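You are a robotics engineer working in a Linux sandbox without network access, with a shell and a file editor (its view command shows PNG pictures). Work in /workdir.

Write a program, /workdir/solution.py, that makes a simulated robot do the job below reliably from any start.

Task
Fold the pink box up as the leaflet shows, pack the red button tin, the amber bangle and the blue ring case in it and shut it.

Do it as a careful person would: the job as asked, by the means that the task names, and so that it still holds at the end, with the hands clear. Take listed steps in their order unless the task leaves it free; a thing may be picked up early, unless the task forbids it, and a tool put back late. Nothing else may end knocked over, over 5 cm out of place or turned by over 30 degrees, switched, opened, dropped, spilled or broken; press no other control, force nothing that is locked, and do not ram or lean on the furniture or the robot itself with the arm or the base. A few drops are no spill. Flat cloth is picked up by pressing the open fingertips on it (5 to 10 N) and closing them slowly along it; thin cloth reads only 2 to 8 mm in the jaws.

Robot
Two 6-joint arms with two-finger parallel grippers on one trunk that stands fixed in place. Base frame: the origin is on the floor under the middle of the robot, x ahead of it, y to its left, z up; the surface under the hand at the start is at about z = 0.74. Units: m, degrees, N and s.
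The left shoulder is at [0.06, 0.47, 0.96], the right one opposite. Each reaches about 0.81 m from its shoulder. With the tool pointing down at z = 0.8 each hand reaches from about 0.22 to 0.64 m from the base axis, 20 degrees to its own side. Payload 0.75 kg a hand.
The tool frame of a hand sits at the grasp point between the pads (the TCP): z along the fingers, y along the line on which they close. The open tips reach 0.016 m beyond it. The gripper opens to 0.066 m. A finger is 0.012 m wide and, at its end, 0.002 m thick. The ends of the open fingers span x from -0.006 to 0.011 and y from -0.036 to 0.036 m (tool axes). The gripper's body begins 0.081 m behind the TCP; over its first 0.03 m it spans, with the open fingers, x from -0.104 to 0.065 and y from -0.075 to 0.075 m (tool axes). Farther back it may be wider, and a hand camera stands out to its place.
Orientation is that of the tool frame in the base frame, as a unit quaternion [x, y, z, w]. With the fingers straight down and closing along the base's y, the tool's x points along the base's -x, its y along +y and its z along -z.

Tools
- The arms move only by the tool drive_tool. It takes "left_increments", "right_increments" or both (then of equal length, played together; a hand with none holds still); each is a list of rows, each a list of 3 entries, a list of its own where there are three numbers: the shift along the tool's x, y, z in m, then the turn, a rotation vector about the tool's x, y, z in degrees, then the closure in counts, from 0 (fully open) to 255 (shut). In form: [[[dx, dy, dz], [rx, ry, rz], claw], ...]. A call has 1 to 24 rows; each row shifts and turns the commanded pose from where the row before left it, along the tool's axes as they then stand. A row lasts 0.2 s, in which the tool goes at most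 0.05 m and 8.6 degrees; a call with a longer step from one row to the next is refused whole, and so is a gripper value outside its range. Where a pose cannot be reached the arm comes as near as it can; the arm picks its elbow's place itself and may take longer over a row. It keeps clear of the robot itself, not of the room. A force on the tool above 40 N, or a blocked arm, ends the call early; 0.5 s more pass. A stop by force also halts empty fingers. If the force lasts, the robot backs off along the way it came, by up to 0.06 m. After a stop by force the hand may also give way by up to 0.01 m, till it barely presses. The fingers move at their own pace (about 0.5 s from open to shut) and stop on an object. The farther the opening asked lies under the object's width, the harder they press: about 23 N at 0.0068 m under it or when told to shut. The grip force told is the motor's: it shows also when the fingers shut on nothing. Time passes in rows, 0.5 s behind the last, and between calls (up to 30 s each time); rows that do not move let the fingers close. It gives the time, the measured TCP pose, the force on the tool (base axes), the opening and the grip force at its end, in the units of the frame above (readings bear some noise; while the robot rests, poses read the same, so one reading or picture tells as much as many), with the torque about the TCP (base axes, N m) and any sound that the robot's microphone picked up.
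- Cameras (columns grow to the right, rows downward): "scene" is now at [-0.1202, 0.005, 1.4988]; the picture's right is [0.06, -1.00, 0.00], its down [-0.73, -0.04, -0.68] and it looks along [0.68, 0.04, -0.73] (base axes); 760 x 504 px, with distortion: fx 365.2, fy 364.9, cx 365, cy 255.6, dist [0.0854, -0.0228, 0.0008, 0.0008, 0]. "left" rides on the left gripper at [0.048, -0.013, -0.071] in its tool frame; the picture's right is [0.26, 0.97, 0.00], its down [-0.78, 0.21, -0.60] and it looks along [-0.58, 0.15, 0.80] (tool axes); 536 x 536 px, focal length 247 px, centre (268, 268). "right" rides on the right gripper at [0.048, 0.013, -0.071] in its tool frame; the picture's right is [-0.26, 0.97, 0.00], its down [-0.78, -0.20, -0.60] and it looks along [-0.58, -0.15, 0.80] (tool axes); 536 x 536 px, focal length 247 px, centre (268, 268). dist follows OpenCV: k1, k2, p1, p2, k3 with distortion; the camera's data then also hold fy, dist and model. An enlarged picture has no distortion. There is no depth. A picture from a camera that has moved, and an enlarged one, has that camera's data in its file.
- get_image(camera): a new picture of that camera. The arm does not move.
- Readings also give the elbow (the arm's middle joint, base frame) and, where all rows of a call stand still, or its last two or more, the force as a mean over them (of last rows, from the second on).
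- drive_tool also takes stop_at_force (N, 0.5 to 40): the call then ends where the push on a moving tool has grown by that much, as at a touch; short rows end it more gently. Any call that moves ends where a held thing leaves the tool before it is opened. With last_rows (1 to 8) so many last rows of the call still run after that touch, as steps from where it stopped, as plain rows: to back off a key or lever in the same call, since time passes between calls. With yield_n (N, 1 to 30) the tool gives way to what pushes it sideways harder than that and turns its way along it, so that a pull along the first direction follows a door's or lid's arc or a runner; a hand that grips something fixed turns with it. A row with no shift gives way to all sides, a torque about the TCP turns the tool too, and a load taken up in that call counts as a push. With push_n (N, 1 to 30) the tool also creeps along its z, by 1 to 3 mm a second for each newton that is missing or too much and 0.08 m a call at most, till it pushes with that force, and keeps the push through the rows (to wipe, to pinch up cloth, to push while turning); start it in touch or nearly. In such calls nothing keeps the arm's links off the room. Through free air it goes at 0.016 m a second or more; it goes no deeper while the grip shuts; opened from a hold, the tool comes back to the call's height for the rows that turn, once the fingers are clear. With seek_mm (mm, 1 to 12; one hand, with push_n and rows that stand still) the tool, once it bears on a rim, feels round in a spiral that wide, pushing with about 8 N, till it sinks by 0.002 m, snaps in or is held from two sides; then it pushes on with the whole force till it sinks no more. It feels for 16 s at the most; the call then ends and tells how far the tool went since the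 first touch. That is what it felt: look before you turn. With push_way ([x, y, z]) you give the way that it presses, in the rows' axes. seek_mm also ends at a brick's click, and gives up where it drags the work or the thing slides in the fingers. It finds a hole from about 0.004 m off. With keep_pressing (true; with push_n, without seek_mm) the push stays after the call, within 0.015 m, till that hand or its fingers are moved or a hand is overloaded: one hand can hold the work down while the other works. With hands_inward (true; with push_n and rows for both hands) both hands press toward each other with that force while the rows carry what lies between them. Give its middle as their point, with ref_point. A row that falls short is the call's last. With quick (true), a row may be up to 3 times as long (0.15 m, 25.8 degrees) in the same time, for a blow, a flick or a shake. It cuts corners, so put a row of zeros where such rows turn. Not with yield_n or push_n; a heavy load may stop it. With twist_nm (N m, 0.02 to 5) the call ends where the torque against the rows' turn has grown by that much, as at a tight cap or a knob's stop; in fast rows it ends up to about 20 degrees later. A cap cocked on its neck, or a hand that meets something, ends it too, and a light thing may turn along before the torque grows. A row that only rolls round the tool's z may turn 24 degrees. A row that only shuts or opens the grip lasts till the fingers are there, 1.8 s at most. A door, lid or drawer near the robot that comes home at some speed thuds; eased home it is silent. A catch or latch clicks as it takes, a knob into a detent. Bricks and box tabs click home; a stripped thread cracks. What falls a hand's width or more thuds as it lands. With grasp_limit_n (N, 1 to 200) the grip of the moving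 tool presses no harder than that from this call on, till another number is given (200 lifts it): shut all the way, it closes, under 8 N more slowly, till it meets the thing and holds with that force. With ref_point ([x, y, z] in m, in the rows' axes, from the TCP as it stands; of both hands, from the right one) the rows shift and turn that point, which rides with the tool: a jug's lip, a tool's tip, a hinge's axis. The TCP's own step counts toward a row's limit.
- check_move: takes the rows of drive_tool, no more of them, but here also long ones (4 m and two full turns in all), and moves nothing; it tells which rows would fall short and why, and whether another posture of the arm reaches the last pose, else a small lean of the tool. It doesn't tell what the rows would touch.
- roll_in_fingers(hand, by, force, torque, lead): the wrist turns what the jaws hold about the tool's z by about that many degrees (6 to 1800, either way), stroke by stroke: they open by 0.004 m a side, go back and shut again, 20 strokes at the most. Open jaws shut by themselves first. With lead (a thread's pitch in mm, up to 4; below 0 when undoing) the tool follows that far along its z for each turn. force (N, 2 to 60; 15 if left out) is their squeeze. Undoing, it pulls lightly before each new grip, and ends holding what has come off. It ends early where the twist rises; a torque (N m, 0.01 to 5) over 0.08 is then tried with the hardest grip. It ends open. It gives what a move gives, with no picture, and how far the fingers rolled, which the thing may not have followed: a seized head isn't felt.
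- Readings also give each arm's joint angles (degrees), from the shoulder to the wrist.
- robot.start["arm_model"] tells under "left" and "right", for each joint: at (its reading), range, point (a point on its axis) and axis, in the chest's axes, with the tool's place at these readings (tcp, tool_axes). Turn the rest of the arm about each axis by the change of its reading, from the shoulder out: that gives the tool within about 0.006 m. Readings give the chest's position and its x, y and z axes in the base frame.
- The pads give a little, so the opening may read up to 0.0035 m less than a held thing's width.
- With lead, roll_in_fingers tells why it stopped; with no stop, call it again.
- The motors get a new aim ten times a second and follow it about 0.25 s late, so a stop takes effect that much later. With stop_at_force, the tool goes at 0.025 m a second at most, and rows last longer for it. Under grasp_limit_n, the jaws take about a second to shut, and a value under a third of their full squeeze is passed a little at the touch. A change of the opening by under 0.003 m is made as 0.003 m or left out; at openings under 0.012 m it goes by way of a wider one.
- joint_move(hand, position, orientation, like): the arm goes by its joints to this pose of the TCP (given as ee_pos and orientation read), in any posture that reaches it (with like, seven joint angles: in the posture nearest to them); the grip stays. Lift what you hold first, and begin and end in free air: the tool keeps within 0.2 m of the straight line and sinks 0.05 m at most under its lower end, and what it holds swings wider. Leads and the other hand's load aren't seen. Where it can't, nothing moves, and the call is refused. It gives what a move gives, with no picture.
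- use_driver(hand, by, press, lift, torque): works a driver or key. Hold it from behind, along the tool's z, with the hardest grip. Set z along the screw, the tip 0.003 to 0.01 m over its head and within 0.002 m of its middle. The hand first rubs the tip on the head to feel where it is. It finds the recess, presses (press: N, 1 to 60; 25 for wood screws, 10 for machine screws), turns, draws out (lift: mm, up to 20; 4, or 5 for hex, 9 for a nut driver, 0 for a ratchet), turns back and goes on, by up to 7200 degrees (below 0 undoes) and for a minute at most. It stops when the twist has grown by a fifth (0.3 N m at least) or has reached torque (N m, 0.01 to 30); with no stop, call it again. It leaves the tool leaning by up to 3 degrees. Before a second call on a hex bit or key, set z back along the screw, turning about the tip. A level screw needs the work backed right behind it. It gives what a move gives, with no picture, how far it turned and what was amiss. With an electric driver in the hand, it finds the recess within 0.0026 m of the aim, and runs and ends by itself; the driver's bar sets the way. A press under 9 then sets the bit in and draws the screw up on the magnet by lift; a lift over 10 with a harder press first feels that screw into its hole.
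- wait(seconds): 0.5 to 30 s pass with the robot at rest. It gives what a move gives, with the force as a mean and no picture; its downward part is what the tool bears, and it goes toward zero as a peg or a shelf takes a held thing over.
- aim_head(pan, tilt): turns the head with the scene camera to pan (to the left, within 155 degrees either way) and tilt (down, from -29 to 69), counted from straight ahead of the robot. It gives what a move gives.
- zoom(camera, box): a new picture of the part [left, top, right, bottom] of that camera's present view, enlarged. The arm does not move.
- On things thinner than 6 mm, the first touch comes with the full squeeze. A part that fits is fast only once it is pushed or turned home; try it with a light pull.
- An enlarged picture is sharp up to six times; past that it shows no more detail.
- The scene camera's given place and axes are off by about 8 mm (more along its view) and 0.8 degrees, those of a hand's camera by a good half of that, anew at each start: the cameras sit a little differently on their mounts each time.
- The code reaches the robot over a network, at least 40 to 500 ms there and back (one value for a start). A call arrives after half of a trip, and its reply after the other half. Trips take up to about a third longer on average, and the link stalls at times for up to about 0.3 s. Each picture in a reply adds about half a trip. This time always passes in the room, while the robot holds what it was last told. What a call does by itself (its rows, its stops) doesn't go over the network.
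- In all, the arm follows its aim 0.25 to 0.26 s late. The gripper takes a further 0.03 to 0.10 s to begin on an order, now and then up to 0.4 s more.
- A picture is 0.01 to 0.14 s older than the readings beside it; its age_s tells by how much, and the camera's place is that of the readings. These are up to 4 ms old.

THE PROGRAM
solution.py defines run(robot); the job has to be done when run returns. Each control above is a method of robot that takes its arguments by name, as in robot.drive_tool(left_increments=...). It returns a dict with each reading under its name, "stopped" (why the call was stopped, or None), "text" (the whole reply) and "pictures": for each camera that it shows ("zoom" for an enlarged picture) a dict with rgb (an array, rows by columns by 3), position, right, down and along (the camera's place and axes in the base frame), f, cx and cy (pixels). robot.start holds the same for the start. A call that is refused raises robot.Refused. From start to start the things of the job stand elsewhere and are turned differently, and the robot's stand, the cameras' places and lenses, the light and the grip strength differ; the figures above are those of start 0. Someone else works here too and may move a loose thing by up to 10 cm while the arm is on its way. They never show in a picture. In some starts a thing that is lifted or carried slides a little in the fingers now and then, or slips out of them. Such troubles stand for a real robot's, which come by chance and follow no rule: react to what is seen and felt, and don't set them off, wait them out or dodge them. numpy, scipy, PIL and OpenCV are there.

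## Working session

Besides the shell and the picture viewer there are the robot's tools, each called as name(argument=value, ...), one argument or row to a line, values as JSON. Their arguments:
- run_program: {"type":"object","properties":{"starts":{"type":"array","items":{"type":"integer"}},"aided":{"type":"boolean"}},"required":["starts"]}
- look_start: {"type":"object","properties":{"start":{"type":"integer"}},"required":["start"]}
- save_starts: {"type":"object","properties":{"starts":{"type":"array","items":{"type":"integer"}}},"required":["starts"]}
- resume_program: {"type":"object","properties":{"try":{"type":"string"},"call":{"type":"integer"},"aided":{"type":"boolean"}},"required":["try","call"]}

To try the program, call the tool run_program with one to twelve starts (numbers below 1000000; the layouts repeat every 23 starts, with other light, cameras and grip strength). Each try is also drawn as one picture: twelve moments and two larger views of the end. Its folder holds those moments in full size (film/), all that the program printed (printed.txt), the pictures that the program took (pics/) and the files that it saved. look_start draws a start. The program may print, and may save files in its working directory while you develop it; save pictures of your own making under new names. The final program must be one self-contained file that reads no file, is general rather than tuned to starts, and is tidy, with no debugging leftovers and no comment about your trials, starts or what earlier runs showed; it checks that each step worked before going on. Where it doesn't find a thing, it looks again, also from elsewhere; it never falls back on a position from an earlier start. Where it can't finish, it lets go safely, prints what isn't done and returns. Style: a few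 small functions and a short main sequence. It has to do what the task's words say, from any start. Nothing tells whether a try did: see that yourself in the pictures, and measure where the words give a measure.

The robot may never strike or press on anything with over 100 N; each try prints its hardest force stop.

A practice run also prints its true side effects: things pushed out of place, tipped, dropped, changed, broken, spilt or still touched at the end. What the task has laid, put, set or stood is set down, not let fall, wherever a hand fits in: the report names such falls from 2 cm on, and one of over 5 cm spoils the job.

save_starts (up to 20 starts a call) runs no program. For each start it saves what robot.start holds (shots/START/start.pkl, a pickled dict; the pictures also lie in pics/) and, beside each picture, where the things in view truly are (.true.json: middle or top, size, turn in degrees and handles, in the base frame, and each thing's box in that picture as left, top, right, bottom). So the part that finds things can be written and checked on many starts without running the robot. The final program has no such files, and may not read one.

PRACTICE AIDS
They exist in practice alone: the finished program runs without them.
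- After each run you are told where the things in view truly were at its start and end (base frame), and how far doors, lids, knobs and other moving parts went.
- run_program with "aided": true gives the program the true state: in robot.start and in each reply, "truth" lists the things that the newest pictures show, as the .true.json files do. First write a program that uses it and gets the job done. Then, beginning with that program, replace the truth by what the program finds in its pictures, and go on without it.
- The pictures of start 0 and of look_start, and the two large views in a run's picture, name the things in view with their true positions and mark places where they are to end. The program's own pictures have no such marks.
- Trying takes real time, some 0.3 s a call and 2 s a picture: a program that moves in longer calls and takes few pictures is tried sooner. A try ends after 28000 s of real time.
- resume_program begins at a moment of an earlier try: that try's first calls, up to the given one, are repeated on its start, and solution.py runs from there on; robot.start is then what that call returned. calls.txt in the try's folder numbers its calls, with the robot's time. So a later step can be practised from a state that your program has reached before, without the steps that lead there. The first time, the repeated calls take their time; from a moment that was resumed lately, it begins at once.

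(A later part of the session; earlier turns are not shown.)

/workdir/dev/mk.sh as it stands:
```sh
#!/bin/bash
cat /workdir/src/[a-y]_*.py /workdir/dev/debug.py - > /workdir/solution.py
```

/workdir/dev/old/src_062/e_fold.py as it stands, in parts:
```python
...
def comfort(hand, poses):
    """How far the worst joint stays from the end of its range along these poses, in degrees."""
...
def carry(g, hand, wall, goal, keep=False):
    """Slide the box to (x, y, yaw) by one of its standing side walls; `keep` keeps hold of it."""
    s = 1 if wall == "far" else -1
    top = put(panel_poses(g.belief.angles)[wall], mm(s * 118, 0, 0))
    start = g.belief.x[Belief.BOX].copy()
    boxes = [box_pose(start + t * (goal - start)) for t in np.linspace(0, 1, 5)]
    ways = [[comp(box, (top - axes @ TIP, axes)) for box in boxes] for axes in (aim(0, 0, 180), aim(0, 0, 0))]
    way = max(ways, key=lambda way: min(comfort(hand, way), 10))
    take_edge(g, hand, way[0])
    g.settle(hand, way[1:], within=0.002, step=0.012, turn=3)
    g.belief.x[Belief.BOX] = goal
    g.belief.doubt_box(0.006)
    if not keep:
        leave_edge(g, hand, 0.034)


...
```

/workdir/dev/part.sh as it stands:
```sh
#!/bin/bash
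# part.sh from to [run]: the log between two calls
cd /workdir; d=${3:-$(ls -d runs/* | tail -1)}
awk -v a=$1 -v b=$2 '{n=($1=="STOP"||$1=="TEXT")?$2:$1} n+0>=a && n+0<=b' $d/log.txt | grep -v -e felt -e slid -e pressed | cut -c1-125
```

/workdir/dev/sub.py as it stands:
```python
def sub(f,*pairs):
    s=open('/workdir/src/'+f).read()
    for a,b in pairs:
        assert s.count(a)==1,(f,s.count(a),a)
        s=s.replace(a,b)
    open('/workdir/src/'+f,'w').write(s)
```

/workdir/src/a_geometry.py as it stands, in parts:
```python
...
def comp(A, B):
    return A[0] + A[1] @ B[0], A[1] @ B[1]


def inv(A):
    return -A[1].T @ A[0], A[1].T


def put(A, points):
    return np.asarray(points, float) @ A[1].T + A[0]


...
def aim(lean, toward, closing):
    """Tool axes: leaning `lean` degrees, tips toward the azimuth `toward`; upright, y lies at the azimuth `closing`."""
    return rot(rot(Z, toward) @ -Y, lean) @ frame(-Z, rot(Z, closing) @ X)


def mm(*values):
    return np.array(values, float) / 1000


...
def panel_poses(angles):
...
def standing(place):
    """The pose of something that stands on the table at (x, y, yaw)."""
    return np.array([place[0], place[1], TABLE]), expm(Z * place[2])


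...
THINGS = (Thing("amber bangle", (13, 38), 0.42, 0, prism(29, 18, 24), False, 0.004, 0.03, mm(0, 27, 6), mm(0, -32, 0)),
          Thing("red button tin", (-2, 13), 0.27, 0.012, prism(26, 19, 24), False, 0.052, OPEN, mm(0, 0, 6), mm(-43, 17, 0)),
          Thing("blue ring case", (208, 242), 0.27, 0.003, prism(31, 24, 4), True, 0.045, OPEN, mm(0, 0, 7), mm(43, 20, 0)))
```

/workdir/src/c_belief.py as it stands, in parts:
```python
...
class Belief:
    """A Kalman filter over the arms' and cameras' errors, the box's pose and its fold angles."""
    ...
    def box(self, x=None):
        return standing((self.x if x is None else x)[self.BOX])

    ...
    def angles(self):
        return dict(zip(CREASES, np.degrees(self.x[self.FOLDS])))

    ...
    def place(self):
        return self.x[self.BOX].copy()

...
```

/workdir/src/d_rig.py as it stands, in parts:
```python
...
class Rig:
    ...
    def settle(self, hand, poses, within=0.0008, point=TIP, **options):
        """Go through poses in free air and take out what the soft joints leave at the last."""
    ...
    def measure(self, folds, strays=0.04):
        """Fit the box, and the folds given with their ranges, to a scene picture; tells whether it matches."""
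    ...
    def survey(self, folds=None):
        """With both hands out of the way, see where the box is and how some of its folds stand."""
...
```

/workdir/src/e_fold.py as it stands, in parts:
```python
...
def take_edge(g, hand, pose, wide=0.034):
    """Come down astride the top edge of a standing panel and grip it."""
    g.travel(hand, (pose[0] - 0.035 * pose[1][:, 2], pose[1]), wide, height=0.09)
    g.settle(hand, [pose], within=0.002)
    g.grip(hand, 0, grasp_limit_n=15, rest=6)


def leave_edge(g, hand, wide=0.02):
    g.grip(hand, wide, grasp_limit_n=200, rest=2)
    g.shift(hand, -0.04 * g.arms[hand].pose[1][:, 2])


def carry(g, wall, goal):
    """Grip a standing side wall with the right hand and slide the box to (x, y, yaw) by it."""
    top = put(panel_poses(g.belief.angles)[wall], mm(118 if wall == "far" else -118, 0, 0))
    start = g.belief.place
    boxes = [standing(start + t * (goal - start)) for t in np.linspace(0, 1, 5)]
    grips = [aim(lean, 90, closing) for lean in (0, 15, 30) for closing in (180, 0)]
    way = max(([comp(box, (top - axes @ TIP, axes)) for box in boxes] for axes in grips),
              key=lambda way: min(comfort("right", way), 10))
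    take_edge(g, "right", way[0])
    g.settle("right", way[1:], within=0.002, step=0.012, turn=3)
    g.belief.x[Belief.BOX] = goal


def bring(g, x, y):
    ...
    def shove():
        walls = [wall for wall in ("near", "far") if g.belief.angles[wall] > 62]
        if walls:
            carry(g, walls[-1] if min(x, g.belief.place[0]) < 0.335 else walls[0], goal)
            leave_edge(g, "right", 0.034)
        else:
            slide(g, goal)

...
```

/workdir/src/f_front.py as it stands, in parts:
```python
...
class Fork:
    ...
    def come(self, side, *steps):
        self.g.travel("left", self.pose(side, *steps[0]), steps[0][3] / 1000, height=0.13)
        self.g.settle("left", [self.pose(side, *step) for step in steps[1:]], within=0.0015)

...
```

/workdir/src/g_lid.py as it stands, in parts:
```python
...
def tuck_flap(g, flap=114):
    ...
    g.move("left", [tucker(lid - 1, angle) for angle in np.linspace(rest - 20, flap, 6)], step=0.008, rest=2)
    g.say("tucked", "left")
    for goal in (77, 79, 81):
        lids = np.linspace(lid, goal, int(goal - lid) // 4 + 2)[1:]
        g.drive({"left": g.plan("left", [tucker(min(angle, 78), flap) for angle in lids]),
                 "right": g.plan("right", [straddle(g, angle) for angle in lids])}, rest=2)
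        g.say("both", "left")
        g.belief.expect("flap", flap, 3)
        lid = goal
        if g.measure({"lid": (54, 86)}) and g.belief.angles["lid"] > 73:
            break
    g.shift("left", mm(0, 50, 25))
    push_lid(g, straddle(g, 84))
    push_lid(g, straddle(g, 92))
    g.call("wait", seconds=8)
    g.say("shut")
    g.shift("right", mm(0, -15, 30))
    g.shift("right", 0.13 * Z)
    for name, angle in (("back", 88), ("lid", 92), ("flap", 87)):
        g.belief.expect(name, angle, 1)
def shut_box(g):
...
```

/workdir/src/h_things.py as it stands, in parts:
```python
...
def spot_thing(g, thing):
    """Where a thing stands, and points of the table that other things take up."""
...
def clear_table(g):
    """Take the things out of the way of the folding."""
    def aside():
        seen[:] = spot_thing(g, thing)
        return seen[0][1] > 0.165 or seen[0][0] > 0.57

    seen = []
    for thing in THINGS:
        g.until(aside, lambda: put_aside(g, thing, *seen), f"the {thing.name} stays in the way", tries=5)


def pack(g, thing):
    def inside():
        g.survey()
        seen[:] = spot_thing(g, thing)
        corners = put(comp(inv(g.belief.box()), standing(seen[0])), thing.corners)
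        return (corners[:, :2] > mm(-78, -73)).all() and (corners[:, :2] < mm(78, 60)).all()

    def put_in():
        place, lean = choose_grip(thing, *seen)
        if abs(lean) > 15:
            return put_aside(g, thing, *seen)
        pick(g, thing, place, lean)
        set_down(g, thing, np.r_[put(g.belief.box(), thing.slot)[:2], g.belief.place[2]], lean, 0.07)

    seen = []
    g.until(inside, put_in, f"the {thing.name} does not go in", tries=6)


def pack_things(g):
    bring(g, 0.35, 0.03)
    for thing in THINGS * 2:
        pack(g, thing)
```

View /workdir/pics/m.png

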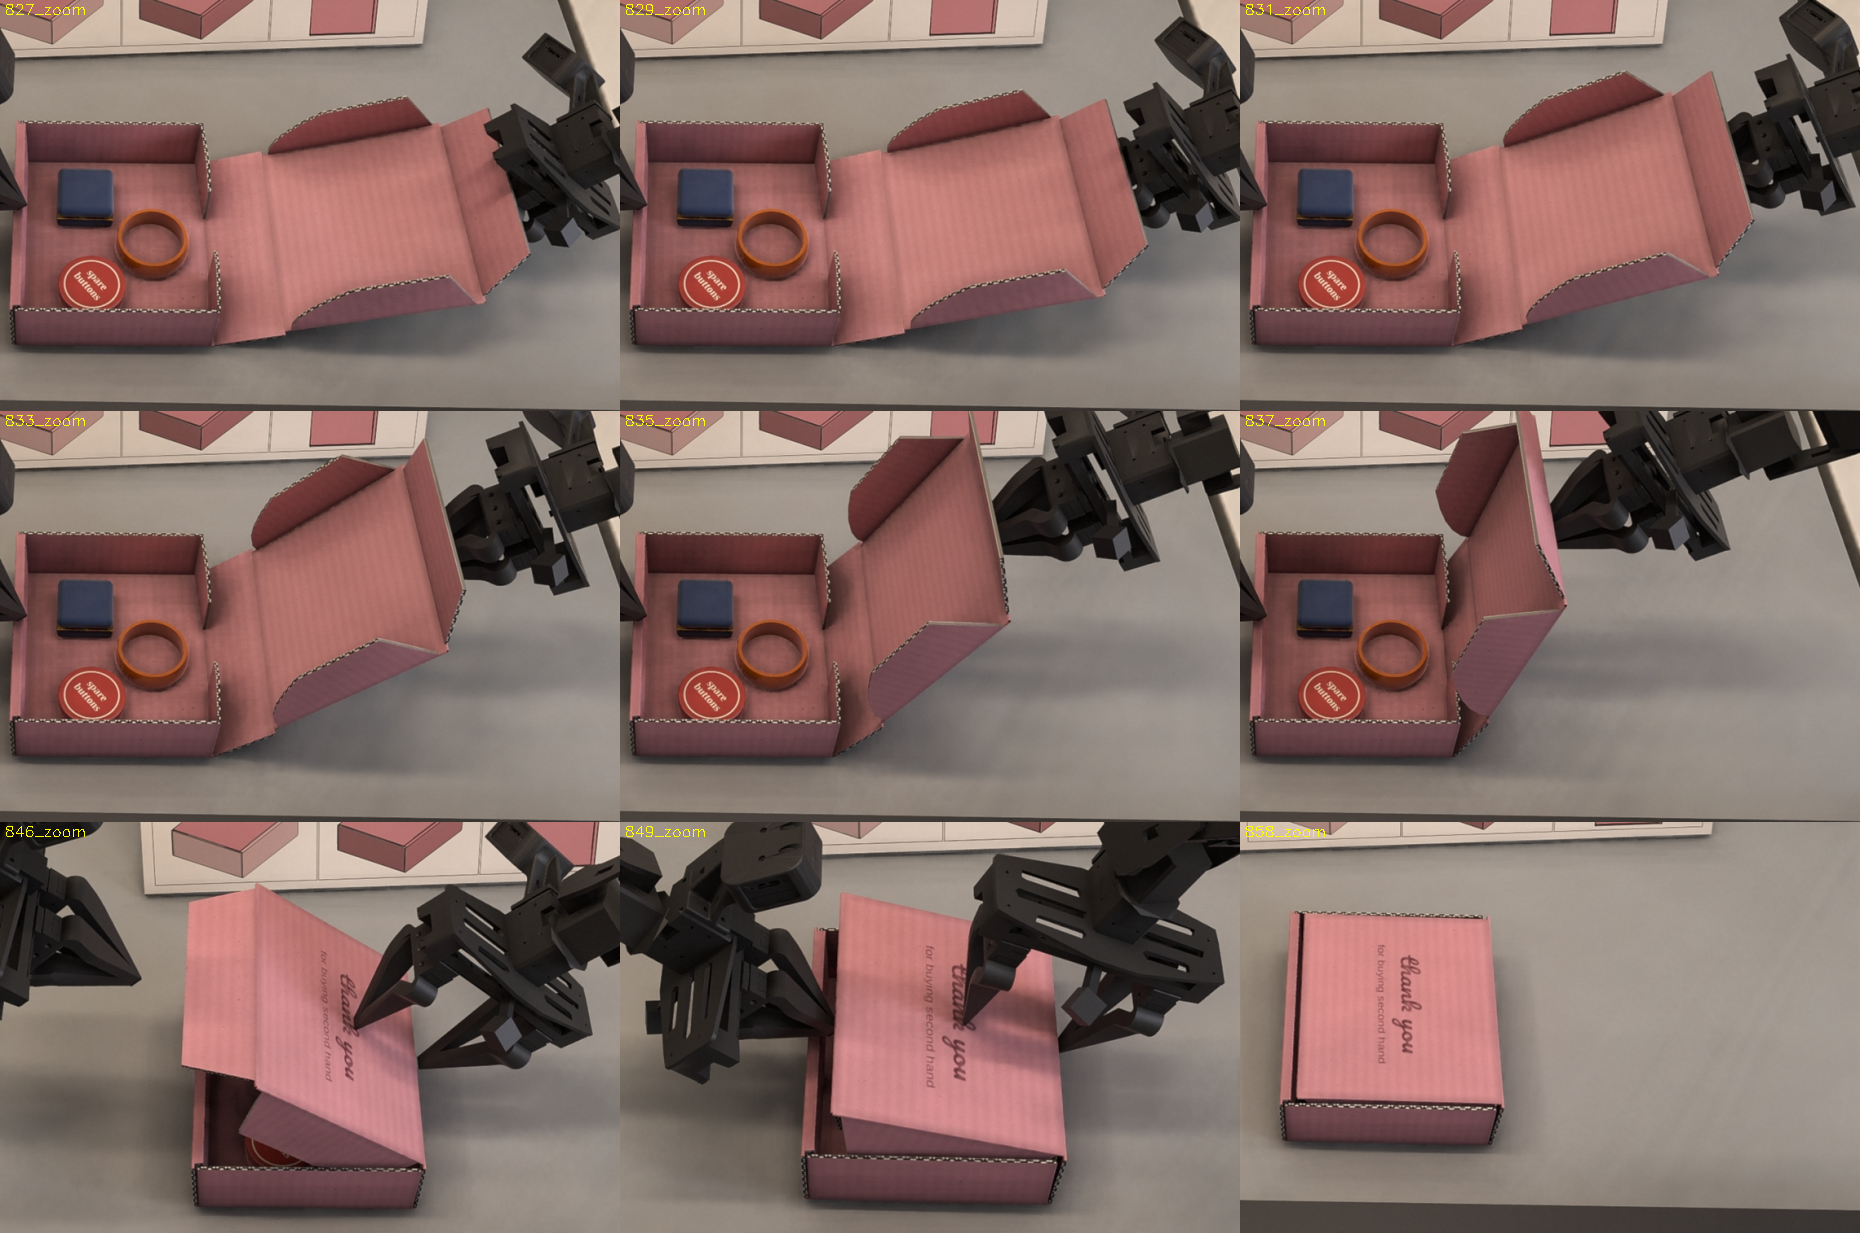

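```bash
cd /workdir && python3 - <<'E'
exec(open('dev/sub.py').read())
sub('g_lid.py',
('''        lid = goal
        if g.measure({"lid": (54, 86)}) and g.belief.angles["lid"] > 73:
            break
''','''        lid, place = goal, g.belief.place
        if g.measure({"lid": (54, 86)}) and g.belief.angles["lid"] > 72.5:
            g.belief.x[Belief.BOX] = place
            break
'''))
E
cp runs/087_start2/state_867.pkl dev/state.pkl
dev/mk.sh <<'E'
def main(g):
    shut_box(g)
E
```

```text
(no output)
```

resume_program(
  try="087_start2",
  call=867,
  aided=true,
)

```text
start 2: the program ran to its end; ended at 2587 s after 387 calls; force stops 0; side effects: none; picture: runs/090_start2/film.png
truly, at the start (base frame, m): pink box middle [0.38, -0.098, 0.741], turned 170.0 degrees; red button tin middle [0.357, 0.232, 0.749], turned -142.0 degrees; pink box inside top [0.379, -0.1, 0.742], turned 170.0 degrees; amber bangle middle [0.568, 0.209, 0.749], turned -112.0 degrees; blue ring case middle [0.435, 0.226, 0.752], turned 99.0 degrees; small folded orange t-shirt middle [0.39, 0.435, 0.771], turned -89.0 degrees; small folded blue t-shirt middle [0.393, 0.439, 0.75], turned -91.0 degrees; pink box right side middle [0.269, -0.079, 0.741], turned to -0.0 degrees (shut 90.0, open 0.0); pink box inner wall middle [0.407, 0.059, 0.741], turned to -0.0 degrees (shut 90.0, open 0.0); pink box right back ear middle [0.252, -0.179, 0.741], turned to 0.0 degrees (shut 90.0, open 0.0); pink box right front ear middle [0.286, 0.021, 0.741], turned to -0.0 degrees (shut 90.0, open 0.0); pink box wall top middle [0.402, 0.031, 0.741], turned to -0.0 degrees (shut 90.0, open 0.0); pink box front wall middle [0.397, 0.002, 0.741], turned to -0.0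 degrees (shut 90.0, open 0.0); pink box back wall middle [0.362, -0.199, 0.741], turned to -0.0 degrees (shut 90.0, open 0.0); pink box right lid wing middle [0.244, -0.281, 0.741], turned to 0.0 degrees (shut 90.0, open 0.0); pink box left front ear middle [0.508, -0.017, 0.741], turned to -0.0 degrees (shut 90.0, open 0.0)
truly, at the end (base frame, m): pink box middle [0.487, 0.196, 0.741], turned 123.0 degrees; red button tin middle [0.465, 0.253, 0.752], turned 167.0 degrees; blue ring case middle [0.512, 0.172, 0.755], turned 32.0 degrees; pink box right lid wing middle [0.379, 0.225, 0.852], turned to 89.0 degrees (shut 90.0, open 0.0); small folded orange t-shirt middle [0.39, 0.435, 0.771], turned -89.0 degrees; pink box lid flap middle [0.436, 0.163, 0.93], turned to 58.6 degrees (shut 90.0, open 0.0); small folded blue t-shirt middle [0.393, 0.439, 0.75], turned -91.0 degrees; pink box lid middle [0.407, 0.144, 0.852], turned to 49.4 degrees (shut 90.0, open 0.0); pink box right side middle [0.439, 0.269, 0.768], turned to 89.3 degrees (shut 90.0, open 0.0); pink box right back ear middle [0.393, 0.204, 0.768], turned to 87.9 degrees (shut 90.0, open 0.0); pink box back wall middle [0.41, 0.146, 0.762], turned to 51.3 degrees (shut 90.0, open 0.0); pink box right front ear middle [0.517, 0.284, 0.768], turned to 89.6 degrees (shut 90.0, open 0.0); pink box left lid wing middle [0.469, 0.088, 0.852], turned to 93.3 degrees (shut 90.0, open 0.0); pink box wall top middle [0.548, 0.236, 0.794], turned to 82.9 degrees (shut 90.0, open 0.0); pink box inner wall middle [0.545, 0.235, 0.769], turned to 96.3 degrees (shut 90.0, open 0.0); pink box front wall middle [0.55, 0.238, 0.768], turned to 89.5 degrees (shut 90.0, open 0.0)
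truly, parts that move: pink box right side turns from 90 (shut) to 0 (open) degrees: -0 at the start, -0 to 89.3 on the way, 89.3 at the end; pink box inner wall turns from 90 (shut) to 0 (open) degrees: -0 at the start, -0 to 96.5 on the way, 96.3 at the end; pink box right back ear turns from 90 (shut) to 0 (open) degrees: 0 at the start, 0 to 100.2 on the way, 87.9 at the end; pink box right front ear turns from 90 (shut) to 0 (open) degrees: -0 at the start, -0 to 89.6 on the way, 89.6 at the end; pink box wall top turns from 90 (shut) to 0 (open) degrees: -0 at the start, -0 to 82.9 on the way, 82.9 at the end; pink box front wall turns from 90 (shut) to 0 (open) degrees: -0 at the start, -0 to 90.5 on the way, 89.5 at the end; pink box back wall turns from 90 (shut) to 0 (open) degrees: -0 at the start, -0 to 90.5 on the way, 51.3 at the end; pink box right lid wing turns from 90 (shut) to 0 (open) degrees: 0 at the start, 0 to 89.3 on the way, 89 at the end
```

```bash
cd /workdir; d=$(ls -d runs/* | tail -1); grep -v snap $d/log.txt | cut -c1-130; dev/part.sh 735 790 runs/087_start1; dev/part.sh 700 730 runs/087_start4
```

```text
868 measured 481 0.86 0.000 <lid 53/52> <back 50/51> <flap 46/48> at[363 -25   2]  box[-7  2  1]-0 
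869 measured 472 0.86 0.066  at[363 -25   3]  box[-7  2  1]-1 
871 measured 482 0.86 0.062  at[363 -25   2]  box[-7  2  1]-0 
885 measured 9 0.36 0.621  at[360 -40   0] flap=59 box[30 95  1]-19 
887 measured 322 0.90 0.049  at[398  52 -19]  box[-8  3  1]0 
898 measured 2 0.07 0.911  at[360 -40   0] back=41 box[ 75 180   1]-42 
900 measured 150 0.91 0.072  at[436 128 -42]  box[-1 12  1]-0 
   TEXT 902 right hand out of reach, approached as far as the arm can: row 2 (row 2: joint 2 at its end (1 is at the shoulder); sh
917 measured 3 0.01 0.766  at[360 -40   0] back=52 lid=52 box[116 227   1]-56 
919 measured 203 0.96 0.000  at[484 183 -57]  box[-8  4  1]1 
   TEXT 922 right hand out of reach, approached as far as the arm can: row 1 (row 1: joint 2 at its end (1 is at the shoulder); sh
   TEXT 927 right hand out of reach, approached as far as the arm can: row 18 (row 18: joint 6 at its end (1 is at the shoulder); 
   TEXT 928 right hand out of reach, approached as far as the arm can: row 1 (row 1: joint 6 at its end (1 is at the shoulder); sh
939 measured 2 0.01 0.763  at[360 -40   0]  box[117 228   1]-56 
941 measured 189 0.96 0.000  at[482 183 -57]  box[-5  5  1]1 
   TEXT 943 right hand out of reach, approached as far as the arm can: row 22 (row 22: joint 2 at its end (1 is at the shoulder); 
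   TEXT 949 right hand out of reach, approached as far as the arm can: row 17 (row 17: joint 6 at its end (1 is at the shoulder); 
   TEXT 950 right hand out of reach, approached as far as the arm can: row 1 (row 1: joint 6 at its end (1 is at the shoulder); sh
961 measured 2 0.01 0.760  at[360 -40   0] back=47 lid=49 box[126 236   1]-57 
963 measured 148 0.92 0.000  at[490 188 -57]  box[-4  8  1]-0 
   TEXT 966 right hand out of reach, approached as far as the arm can: row 1 (row 1: joint 2 at its end (1 is at the shoulder); sh
   TEXT 971 right hand out of reach, approached as far as the arm can: row 18 (row 18: joint 6 at its end (1 is at the shoulder); 
   TEXT 972 right hand out of reach, approached as far as the arm can: row 2 (row 2: joint 6 at its end (1 is at the shoulder); sh
983 measured 3 0.01 0.760  at[360 -40   0]  box[126 236   1]-57 
985 measured 148 0.93 0.000  at[490 188 -57]  box[-4  8  1]-0 
985 TROUBLE the box does not slide  box[-4  8  1]-0 
986 measured 339 0.97 0.000 <lid 52/49> <back 46/48> <flap 51/59> at[494 190 -57]  box[-8  6  1]-0 
987 measured 267 0.97 0.000  at[494 191 -57]  box[-8  5  1]-0 
   TEXT 989 right hand out of reach, approached as far as the arm can: row 22 (row 22: joint 2 at its end (1 is at the shoulder); 
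   TEXT 995 right hand out of reach, approached as far as the arm can: row 17 (row 17: joint 6 at its end (1 is at the shoulder); 
   TEXT 996 right hand out of reach, approached as far as the arm can: row 2 (row 2: joint 6 at its end (1 is at the shoulder); sh
1007 measured 0 0.01 0.870  at[360 -40   0] back=51 box[127 236   1]-57 
1009 measured 151 0.96 0.000  at[501 196 -57]  box[-14   0   1]0 
   TEXT 1012 right hand out of reach, approached as far as the arm can: row 1 (row 1: joint 2 at its end (1 is at the shoulder); s
   TEXT 1017 right hand out of reach, approached as far as the arm can: row 17 (row 17: joint 6 at its end (1 is at the shoulder);
   TEXT 1018 right hand out of reach, approached as far as the arm can: row 2 (row 2: joint 6 at its end (1 is at the shoulder); s
1029 measured 0 0.01 0.865  at[360 -40   0]  box[127 236   1]-57 
1031 measured 162 0.96 0.000  at[501 195 -57]  box[-14   1   1]0 
   TEXT 1034 right hand out of reach, approached as far as the arm can: row 1 (row 1: joint 2 at its end (1 is at the shoulder); s
   TEXT 1039 right hand out of reach, approached as far as the arm can: row 17 (row 17: joint 6 at its end (1 is at the shoulder);
   TEXT 1040 right hand out of reach, approached as far as the arm can: row 2 (row 2: joint 6 at its end (1 is at the shoulder); s
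1051 measured 1 0.01 0.862  at[360 -40   0]  box[127 236   1]-57 
1053 measured 164 0.96 0.000  at[501 195 -57]  box[-14   1   1]0 
   TEXT 1056 right hand out of reach, approached as far as the arm can: row 1 (row 1: joint 2 at its end (1 is at the shoulder); s
   TEXT 1061 right hand out of reach, approached as far as the arm can: row 17 (row 17: joint 6 at its end (1 is at the shoulder);
   TEXT 1062 right hand out of reach, approached as far as the arm can: row 2 (row 2: joint 6 at its end (1 is at the shoulder); s
1073 measured 1 0.01 0.860  at[360 -40   0]  box[127 236   1]-57 
1075 measured 175 0.96 0.000  at[500 195 -57]  box[-13   1   1]0 
   TEXT 1078 right hand out of reach, approached as far as the arm can: row 1 (row 1: joint 2 at its end (1 is at the shoulder); s
   TEXT 1083 right hand out of reach, approached as far as the arm can: row 17 (row 17: joint 6 at its end (1 is at the shoulder);
   TEXT 1084 right hand out of reach, approached as far as the arm can: row 2 (row 2: joint 6 at its end (1 is at the shoulder); s
1095 measured 1 0.01 0.855  at[360 -40   0]  box[127 236   1]-57 
1097 measured 190 0.96 0.000  at[498 194 -57]  box[-11   2   1]0 
   TEXT 1100 right hand out of reach, approached as far as the arm can: row 1 (row 1: joint 2 at its end (1 is at the shoulder); s
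   TEXT 1105 right hand out of reach, approached as far as the arm can: row 17 (row 17: joint 6 at its end (1 is at the shoulder);
   TEXT 1106 right hand out of reach, approached as far as the arm can: row 2 (row 2: joint 6 at its end (1 is at the shoulder); s
1117 measured 1 0.01 0.853  at[360 -40   0]  box[127 236   1]-57 
1119 measured 174 0.96 0.000  at[500 194 -57]  box[-13   2   1]0 
1119 TROUBLE the box does not slide  box[-13   2   1]0 
1120 measured 292 0.96 0.000 <lid 53/49> <back 48/52> <flap 49/59> at[494 191 -57]  box[-7  5  1]0 
1121 measured 256 0.96 0.000  at[494 191 -57]  box[-7  5  1]0 
   TEXT 1124 right hand out of reach, approached as far as the arm can: row 1 (row 1: joint 2 at its end (1 is at the shoulder); s
   TEXT 1129 right hand out of reach, approached as far as the arm can: row 18 (row 18: joint 6 at its end (1 is at the shoulder);
   TEXT 1130 right hand out of reach, approached as far as the arm can: row 2 (row 2: joint 6 at its end (1 is at the shoulder); s
1141 measured 2 0.01 0.789  at[360 -40   0]  box[127 236   1]-57 
1143 measured 260 0.96 0.000  at[494 191 -57]  box[-7  5  1]0 
   TEXT 1146 right hand out of reach, approached as far as the arm can: row 1 (row 1: joint 2 at its end (1 is at the shoulder); s
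   TEXT 1151 right hand out of reach, approached as far as the arm can: row 18 (row 18: joint 6 at its end (1 is at the shoulder);
   TEXT 1152 right hand out of reach, approached as far as the arm can: row 2 (row 2: joint 6 at its end (1 is at the shoulder); s
1163 measured 1 0.01 0.788  at[360 -40   0]  box[127 236   1]-57 
1165 measured 259 0.96 0.000  at[494 191 -57]  box[-7  5  1]0 
   TEXT 1167 right hand out of reach, approached as far as the arm can: row 22 (row 22: joint 2 at its end (1 is at the shoulder);
   TEXT 1173 right hand out of reach, approached as far as the arm can: row 17 (row 17: joint 6 at its end (1 is at the shoulder);
   TEXT 1174 right hand out of reach, approached as far as the arm can: row 2 (row 2: joint 6 at its end (1 is at the shoulder); s
1185 measured 3 0.01 0.789  at[360 -40   0]  box[127 236   1]-57 
1187 measured 262 0.96 0.000  at[494 191 -57]  box[-7  5  1]0 
   TEXT 1190 right hand out of reach, approached as far as the arm can: row 1 (row 1: joint 2 at its end (1 is at the shoulder); s
   TEXT 1195 right hand out of reach, approached as far as the arm can: row 18 (row 18: joint 6 at its end (1 is at the shoulder);
   TEXT 1196 right hand out of reach, approached as far as the arm can: row 2 (row 2: joint 6 at its end (1 is at the shoulder); s
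1207 measured 2 0.01 0.787  at[360 -40   0]  box[127 236   1]-57 
1209 measured 261 0.96 0.000  at[494 191 -57]  box[-7  5  1]0 
   TEXT 1212 right hand out of reach, approached as far as the arm can: row 1 (row 1: joint 2 at its end (1 is at the shoulder); s
   TEXT 1217 right hand out of reach, approached as far as the arm can: row 18 (row 18: joint 6 at its end (1 is at the shoulder);
   TEXT 1218 right hand out of reach, approached as far as the arm can: row 2 (row 2: joint 6 at its end (1 is at the shoulder); s
1229 measured 2 0.01 0.785  at[360 -40   0]  box[127 236   1]-57 
1231 measured 257 0.96 0.000  at[494 191 -57]  box[-7  5  1]0 
   TEXT 1234 right hand out of reach, approached as far as the arm can: row 1 (row 1: joint 2 at its end (1 is at the shoulder); s
   TEXT 1239 right hand out of reach, approached as far as the arm can: row 18 (row 18: joint 6 at its end (1 is at the shoulder);
   TEXT 1240 right hand out of reach, approached as far as the arm can: row 2 (row 2: joint 6 at its end (1 is at the shoulder); s
1251 measured 2 0.01 0.785  at[360 -40   0]  box[127 236   1]-57 
1253 measured 261 0.96 0.000  at[494 191 -57]  box[-7  5  1]0 
1253 TROUBLE the box does not slide  box[-7  5  1]0 
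1254 measured 295 0.97 0.000 <lid 52/49> <back 50/51> <flap 55/59> at[494 191 -57]  box[-7  5  1]0 
Traceback (most recent call last):
  File "solution.py", line 1566, in run
    try: main(g)
         ~~~~^^^
  File "solution.py", line 1570, in main
    shut_box(g)
    ~~~~~~~~^^^
  File "solution.py", line 1341, in shut_box
    g.until(shut, close, "the lid does not stay shut")
    ~~~~~~~^^^^^^^^^^^^^^^^^^^^^^^^^^^^^^^^^^^^^^^^^^^
  File "solution.py", line 835, in until
    raise Trouble(failure)
<run_path>.Trouble: the lid does not stay shut

== mark end call 1254 t 2585.1
738 measured 456 0.94 0.000  at[349  29  -1]  box[-1  0  1]-0 
739 spotted amber bangle [352  -1  -2   0] err[ 4. -1.] 2 tilt0  box[-1  0  1]-0 
740 measured 454 0.94 0.000  at[349  29  -1]  box[-1  0  1]-0 
741 spotted red button tin [306 262  23   0] err[ 1. -2.] 24 tilt0  box[-1  0  1]-0 
743 over red button tin [307 263  52   0] err[ 2. -1.] -37 tilt0  box[-1  0  1]-0 
747 picked  l [-45.1 234.5   5. ] F[-1.  1.  1.] op0/8  box[-1  0  1]-0 
747 TROUBLE the red button tin is not in the fingers  box[-1  0  1]-0 
752 measured 464 0.94 0.000  at[349  29  -1]  box[-1  0  1]-0 
753 spotted red button tin [347 182 -10   0] err[-0. -2.] -4 tilt0  box[-1  0  1]-0 
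755 over red button tin [348 182  33   0] err[ 1. -2.] 39 tilt0  box[-1  0  1]-0 
760 picked  l [ -2.3 154.3   5. ] F[-0.  0.  5.] op50/15  box[-1  0  1]-0 
   STOP 761 stopped in row 5 (left hand): the held thing left the tool; the commanded pose is now the measured one
761 TROUBLE the red button tin slipped out  box[-1  0  1]-0 
771 measured 460 0.94 0.000  at[349  29  -1]  box[-1  0  1]-0 
772 spotted red button tin [351 175  19   0] err[-0. -1.] 26 tilt0  box[-1  0  1]-0 
774 over red button tin [352 174  -6   0] err[ 1. -2.] 1 tilt0  box[-1  0  1]-0 
779 picked  l [  1.7 147.5   4.2] F[-1.  1.  3.] op50/16  box[-1  0  1]-0 
781 set     l [-44.6  17.2   6.2] F[0. 0. 2.] op50/16  box[-1  0  1]-0 
785 measured 470 0.94 0.000  at[349  33   0]  box[0 0 1]-1 
786 spotted red button tin [311  51  56   0] err[ 7. -0.] -26 tilt0  box[0 0 1]-1 
787 measured 479 0.94 0.000  at[349  33   0]  box[0 0 1]-1 
788 spotted blue ring case [473 230 -40   0] err[-3. -3.] -0 tilt0  box[0 0 1]-1 
790 over blue ring case [479 231 -40  -3] err[ 3. -2.] 0 tilt0  box[0 0 1]-1 
703 measured 395 0.96 0.000  at[350  29  -1]  box[-1  0  1]-0 
704 spotted amber bangle [537 252   4   0] err[-1. -2.] 33 tilt0  box[-1  0  1]-0 
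706 over amber bangle [539 253  -3   0] err[ 1. -1.] 26 tilt0  box[-1  0  1]-0 
711 picked  l [184.6 254.1   3.7] F[ 1. -1.  2.] op0/13  box[-1  0  1]-0 
711 TROUBLE the amber bangle is not in the fingers  box[-1  0  1]-0 
716 measured 397 0.96 0.000  at[350  29  -1]  box[-1  0  1]-0 
717 spotted amber bangle [565 193  32   0] err[-2. -2.] -30 tilt0  box[-1  0  1]-0 
719 over amber bangle [567 194  -3   0] err[ 0. -1.] 25 tilt0  box[-1  0  1]-0 
724 picked  l [214.2 195.3   2.7] F[ 2. -1.  4.] op4/24  box[-1  0  1]-0 
726 set     l [-2.8 -6.4  5.4] F[ 1. -1. -1.] op4/24  box[-1  0  1]-0 
730 measured 416 0.95 0.000  at[350  29  -1]  box[-1  0  1]-0 
```

```bash
cd /workdir && python3 - <<'E'
exec(open('dev/sub.py').read())
sub('e_fold.py',
('''    """Grip a standing side wall with the right hand and slide the box to (x, y, yaw) by it."""
    top = put(panel_poses(g.belief.angles)[wall], mm(118 if wall == "far" else -118, 0, 0))
''','''    """Grip a standing wall and slide the box to (x, y, yaw) by it; tells which hand holds it."""
    hand, spot, along = {"far": ("right", mm(118, 0, 0), 90), "near": ("right", mm(-118, 0, 0), 90),
                         "front": ("left", mm(0, 110, 3), 0)}[wall]
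    top = put(panel_poses(g.belief.angles)[wall], spot)
'''),
('''    grips = [aim(lean, 90, closing) for lean in (0, 15, 30) for closing in (180, 0)]
''','''    grips = [aim(lean, along, along + turn) for lean in (0, 15, 30) for turn in (90, -90)]
'''),
('''min(comfort("right", way), 10))
    take_edge(g, "right", way[0])
    g.settle("right", way[1:], within=0.002, step=0.012, turn=3)
    g.belief.x[Belief.BOX] = goal
''','''min(comfort(hand, way), 10))
    take_edge(g, hand, way[0])
    g.settle(hand, way[1:], within=0.002, step=0.012, turn=3)
    g.belief.x[Belief.BOX] = goal
    return hand
'''),
('''        walls = [wall for wall in ("near", "far") if g.belief.angles[wall] > 62]
        if walls:
            carry(g, walls[-1] if min(x, g.belief.place[0]) < 0.335 else walls[0], goal)
            leave_edge(g, "right", 0.034)
''','''        angles, place = g.belief.angles, g.belief.place
        walls = [wall for wall in ("near", "far") if angles[wall] > 62]
        if angles["back"] > 12 or angles["inner"] > 80 and place[1] > 0.08:
            walls = ["front"]
        if walls:
            leave_edge(g, carry(g, walls[-1] if min(x, place[0]) < 0.335 else walls[0], goal), 0.034)
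'''))
sub('h_things.py',
('''def pack(g, thing):
    def inside():
        g.survey()
        seen[:] = spot_thing(g, thing)
        corners = put(comp(inv(g.belief.box()), standing(seen[0])), thing.corners)
        return (corners[:, :2] > mm(-78, -73)).all() and (corners[:, :2] < mm(78, 60)).all()
''','''def pack(g, thing, slack, tries):
    """Put a thing in the box, within `slack` of its place and clear of where the wings and the flap come."""
    def inside():
        g.survey()
        seen[:] = spot_thing(g, thing)
        corners = put(comp(inv(g.belief.box()), standing(seen[0])), thing.corners)[:, :2]
        return ((corners > mm(-78, -73)).all() and (corners < mm(78, 60)).all()
                and np.linalg.norm(corners.mean(0) - thing.slot[:2]) < slack)
'''),
('does not go in", tries=6)','does not go in", tries)'),
('''    for thing in THINGS * 2:
        pack(g, thing)
''','''    for thing in THINGS:
        with suppress(Trouble):
            pack(g, thing, 0.025, 5)
    for thing in THINGS:
        pack(g, thing, 0.1, 3)
'''))
E
cp runs/087_start2/state_867.pkl dev/state.pkl
dev/mk.sh <<'E'
def main(g):
    shut_box(g)
E
```

```text
(no output)
```

resume_program(
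  try="087_start2",
  call=867,
  aided=true,
)

```text
start 2: the program ran to its end; ended at 1911 s after 62 calls; force stops 0; side effects: none; picture: runs/091_start2/film.png
truly, at the start (base frame, m): pink box middle [0.38, -0.098, 0.741], turned 170.0 degrees; red button tin middle [0.357, 0.232, 0.749], turned -142.0 degrees; pink box inside top [0.379, -0.1, 0.742], turned 170.0 degrees; amber bangle middle [0.568, 0.209, 0.749], turned -112.0 degrees; blue ring case middle [0.435, 0.226, 0.752], turned 99.0 degrees; small folded orange t-shirt middle [0.39, 0.435, 0.771], turned -89.0 degrees; small folded blue t-shirt middle [0.393, 0.439, 0.75], turned -91.0 degrees; pink box right side middle [0.269, -0.079, 0.741], turned to -0.0 degrees (shut 90.0, open 0.0); pink box inner wall middle [0.407, 0.059, 0.741], turned to -0.0 degrees (shut 90.0, open 0.0); pink box right back ear middle [0.252, -0.179, 0.741], turned to 0.0 degrees (shut 90.0, open 0.0); pink box right front ear middle [0.286, 0.021, 0.741], turned to -0.0 degrees (shut 90.0, open 0.0); pink box wall top middle [0.402, 0.031, 0.741], turned to -0.0 degrees (shut 90.0, open 0.0); pink box front wall middle [0.397, 0.002, 0.741], turned to -0.0 degrees (shut 90.0, open 0.0); pink box back wall middle [0.362, -0.199, 0.741], turned to -0.0 degrees (shut 90.0, open 0.0); pink box right lid wing middle [0.244, -0.281, 0.741], turned to 0.0 degrees (shut 90.0, open 0.0); pink box left front ear middle [0.508, -0.017, 0.741], turned to -0.0 degrees (shut 90.0, open 0.0)
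truly, at the end (base frame, m): pink box middle [0.361, 0.072, 0.741], turned -178.0 degrees; red button tin middle [0.314, 0.08, 0.752], turned -139.0 degrees; pink box inside top [0.361, 0.07, 0.742], turned -178.0 degrees; amber bangle middle [0.363, 0.033, 0.751], turned -112.0 degrees; blue ring case middle [0.404, 0.085, 0.755], turned 92.0 degrees; small folded orange t-shirt middle [0.39, 0.435, 0.771], turned -89.0 degrees; small folded blue t-shirt middle [0.393, 0.439, 0.75], turned -91.0 degrees; pink box wall top middle [0.358, 0.145, 0.794], turned to 93.9 degrees (shut 90.0, open 0.0); pink box front wall middle [0.358, 0.147, 0.768], turned to 89.5 degrees (shut 90.0, open 0.0); pink box inner wall middle [0.358, 0.141, 0.767], turned to 85.3 degrees (shut 90.0, open 0.0); pink box lid flap middle [0.364, 0.015, 0.928], turned to 59.2 degrees (shut 90.0, open 0.0); pink box right side middle [0.275, 0.068, 0.768], turned to 89.7 degrees (shut 90.0, open 0.0); pink box right lid wing middle [0.282, -0.004, 0.851], turned to 89.1 degrees (shut 90.0, open 0.0); pink box left side middle [0.447, 0.075, 0.768], turned to 89.8 degrees (shut 90.0, open 0.0); pink box lid middle [0.365, -0.021, 0.852], turned to 51.6 degrees (shut 90.0, open 0.0)
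truly, parts that move: pink box right side turns from 90 (shut) to 0 (open) degrees: -0 at the start, -0 to 89.7 on the way, 89.7 at the end; pink box inner wall turns from 90 (shut) to 0 (open) degrees: -0 at the start, -0 to 97 on the way, 85.3 at the end; pink box right back ear turns from 90 (shut) to 0 (open) degrees: 0 at the start, 0 to 96.4 on the way, 88.1 at the end; pink box right front ear turns from 90 (shut) to 0 (open) degrees: -0 at the start, -0 to 90.8 on the way, 89.6 at the end; pink box wall top turns from 90 (shut) to 0 (open) degrees: -0 at the start, -0 to 93.9 on the way, 93.9 at the end; pink box front wall turns from 90 (shut) to 0 (open) degrees: -0 at the start, -0 to 90.5 on the way, 89.5 at the end; pink box back wall turns from 90 (shut) to 0 (open) degrees: -0 at the start, -0 to 64.6 on the way, 51 at the end; pink box right lid wing turns from 90 (shut) to 0 (open) degrees: 0 at the start, 0 to 89.5 on the way, 89.1 at the end
```

```bash
cd /workdir; d=$(ls -d runs/* | tail -1); grep -v snap $d/log.txt | cut -c1-130 | head -50
```

```text
868 measured 481 0.85 0.000 <lid 53/52> <back 50/51> <flap 46/48> at[363 -25   2]  box[-7  2  1]-0 
869 measured 444 0.85 0.067  at[363 -25   2]  box[-7  2  1]-0 
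871 measured 481 0.86 0.062  at[363 -25   2]  box[-7  2  1]-0 
881 measured 333 0.85 0.066  at[362 -43   0]  box[-6  5  1]0 
883 measured 343 0.85 0.064  at[362 -43   0]  box[-6  5  1]0 
885 hold    l [-2.6 71.8 51.5] F[ 0. -3. 16.] op0/21 inner=90 top=90 box[-6  9  2]1 
888 lid     r [   0.9 -112.7  146.6] F[-2. -1.  1.] op0/22  box[-6  9  1]1 
889 lid     r [  0.7 -67.8 106.9] F[-2. -2.  1.] op66/0 back=59 lid=56 box[-6  9  1]1 
890 lid     r [  3.6 -57.6 105.4] F[-5. -7.  4.] op66/0 nBE=92 back=63 fBE=91 box[-5 10  1]2 
891 lid     r [ 11.1 -48.9 104.5] F[-3. -9.  8.] op66/0 inner=86 nBE=96 top=93 fBE=97 box[ 0 17  1]4 
892 lid     r [  1.9 -33.   96.5] F[-2. -2.  2.] op66/0  box[-5 39  1]3 
893 lid     r [  2.5 -28.2  89.6] F[-1. -2.  3.] op66/0  box[-5 49  1]3 
896 measured 150 0.86 0.126 <lid 37/56> <flap 10/48> at[365 -19   2]  box[-8 25  1]1 
897 tucked  l [  1.   22.8 146.7] F[-2.  4.  2.] op0/22 nBE=88 back=61 flap=104 lid=58 fBE=88 box[-6 29  1]-0 
898 both    l [-0.5 56.7 57.1] F[ 0. -1.  1.] op0/21 flap=59 box[-4 74  1]-0 
899 measured 32 0.59 0.264 <lid 56/58> at[365 -19   2]  box[-4 74  1]-0 
900 both    l [ 0.4 57.9 53.5] F[-0.  1.  1.] op0/21  box[-4 75  1]-0 
901 measured 41 0.60 0.254 <lid 58/58> at[369 -18   2]  box[-8 74  1]-0 
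902 both    l [ 0.1 55.9 55.3] F[-2.  1.  1.] op0/21  box[-8 78  1]-0 
903 measured 35 0.58 0.281 <lid 58/58> at[369 -18   2]  box[-8 78  1]-0 
905 lid     r [  2.6 -15.2  64. ] F[-2. -4.  2.] op66/0  box[-8 80  1]-0 
906 lid     r [  2.4 -12.8  54.3] F[-3. -4.  0.] op66/0  box[-8 89  1]-0 
907 shut     box[-8 89  1]-0 
912 measured 85 0.59 0.154 <lid 36/52> <back 92/51> <flap 30/59> at[372 -20   3] back=51 lid=52 box[-11  92   1]-1 
914 measured 245 0.84 0.233 <lid 67/52> <back 62/51> <flap 44/59> at[357  44  92]  box[ 4 28  1]-90 
916 measured 158 0.84 0.216 <lid 48/52> <back 78/51> <flap 38/59> at[355  55  92]  box[ 6 17  1]-90 
917 TROUBLE the box is not to be seen as it should be  box[ 1 20  1]-97 
918 measured 157 0.84 0.217 <lid 48/52> <back 78/51> <flap 38/59> at[355  55  92]  box[ 6 17  1]-90 
920 measured 158 0.84 0.216 <lid 48/52> <back 78/51> <flap 38/59> at[355  55  92]  box[ 6 17  1]-90 
922 measured 155 0.84 0.216 <lid 47/52> <back 79/51> <flap 50/59> at[355  55  92]  box[ 6 17  1]-90 
923 TROUBLE the box is not to be seen as it should be  box[ 1 20  1]-97 
924 measured 152 0.84 0.215 <lid 47/52> <back 79/51> <flap 50/59> at[355  55  92]  box[ 6 17  1]-90 
926 measured 158 0.84 0.216 <lid 48/52> <back 78/51> <flap 38/59> at[355  55  92]  box[ 6 17  1]-90 
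928 measured 157 0.84 0.216 <lid 48/52> <back 78/51> <flap 38/59> at[355  55  92]  box[ 6 17  1]-90 
929 TROUBLE the box is not to be seen as it should be  box[ 5 20  1]-94 
Traceback (most recent call last):
  File "solution.py", line 1576, in run
    try: main(g)
         ~~~~^^^
  File "solution.py", line 1580, in main
    shut_box(g)
    ~~~~~~~~^^^
  File "solution.py", line 1346, in shut_box
    g.until(shut, close, "the lid does not stay shut")
    ~~~~~~~^^^^^^^^^^^^^^^^^^^^^^^^^^^^^^^^^^^^^^^^^^^
  File "solution.py", line 835, in until
    raise Trouble(failure)
<run_path>.Trouble: the lid does not stay shut

== mark end call 929 t 1887.0
```

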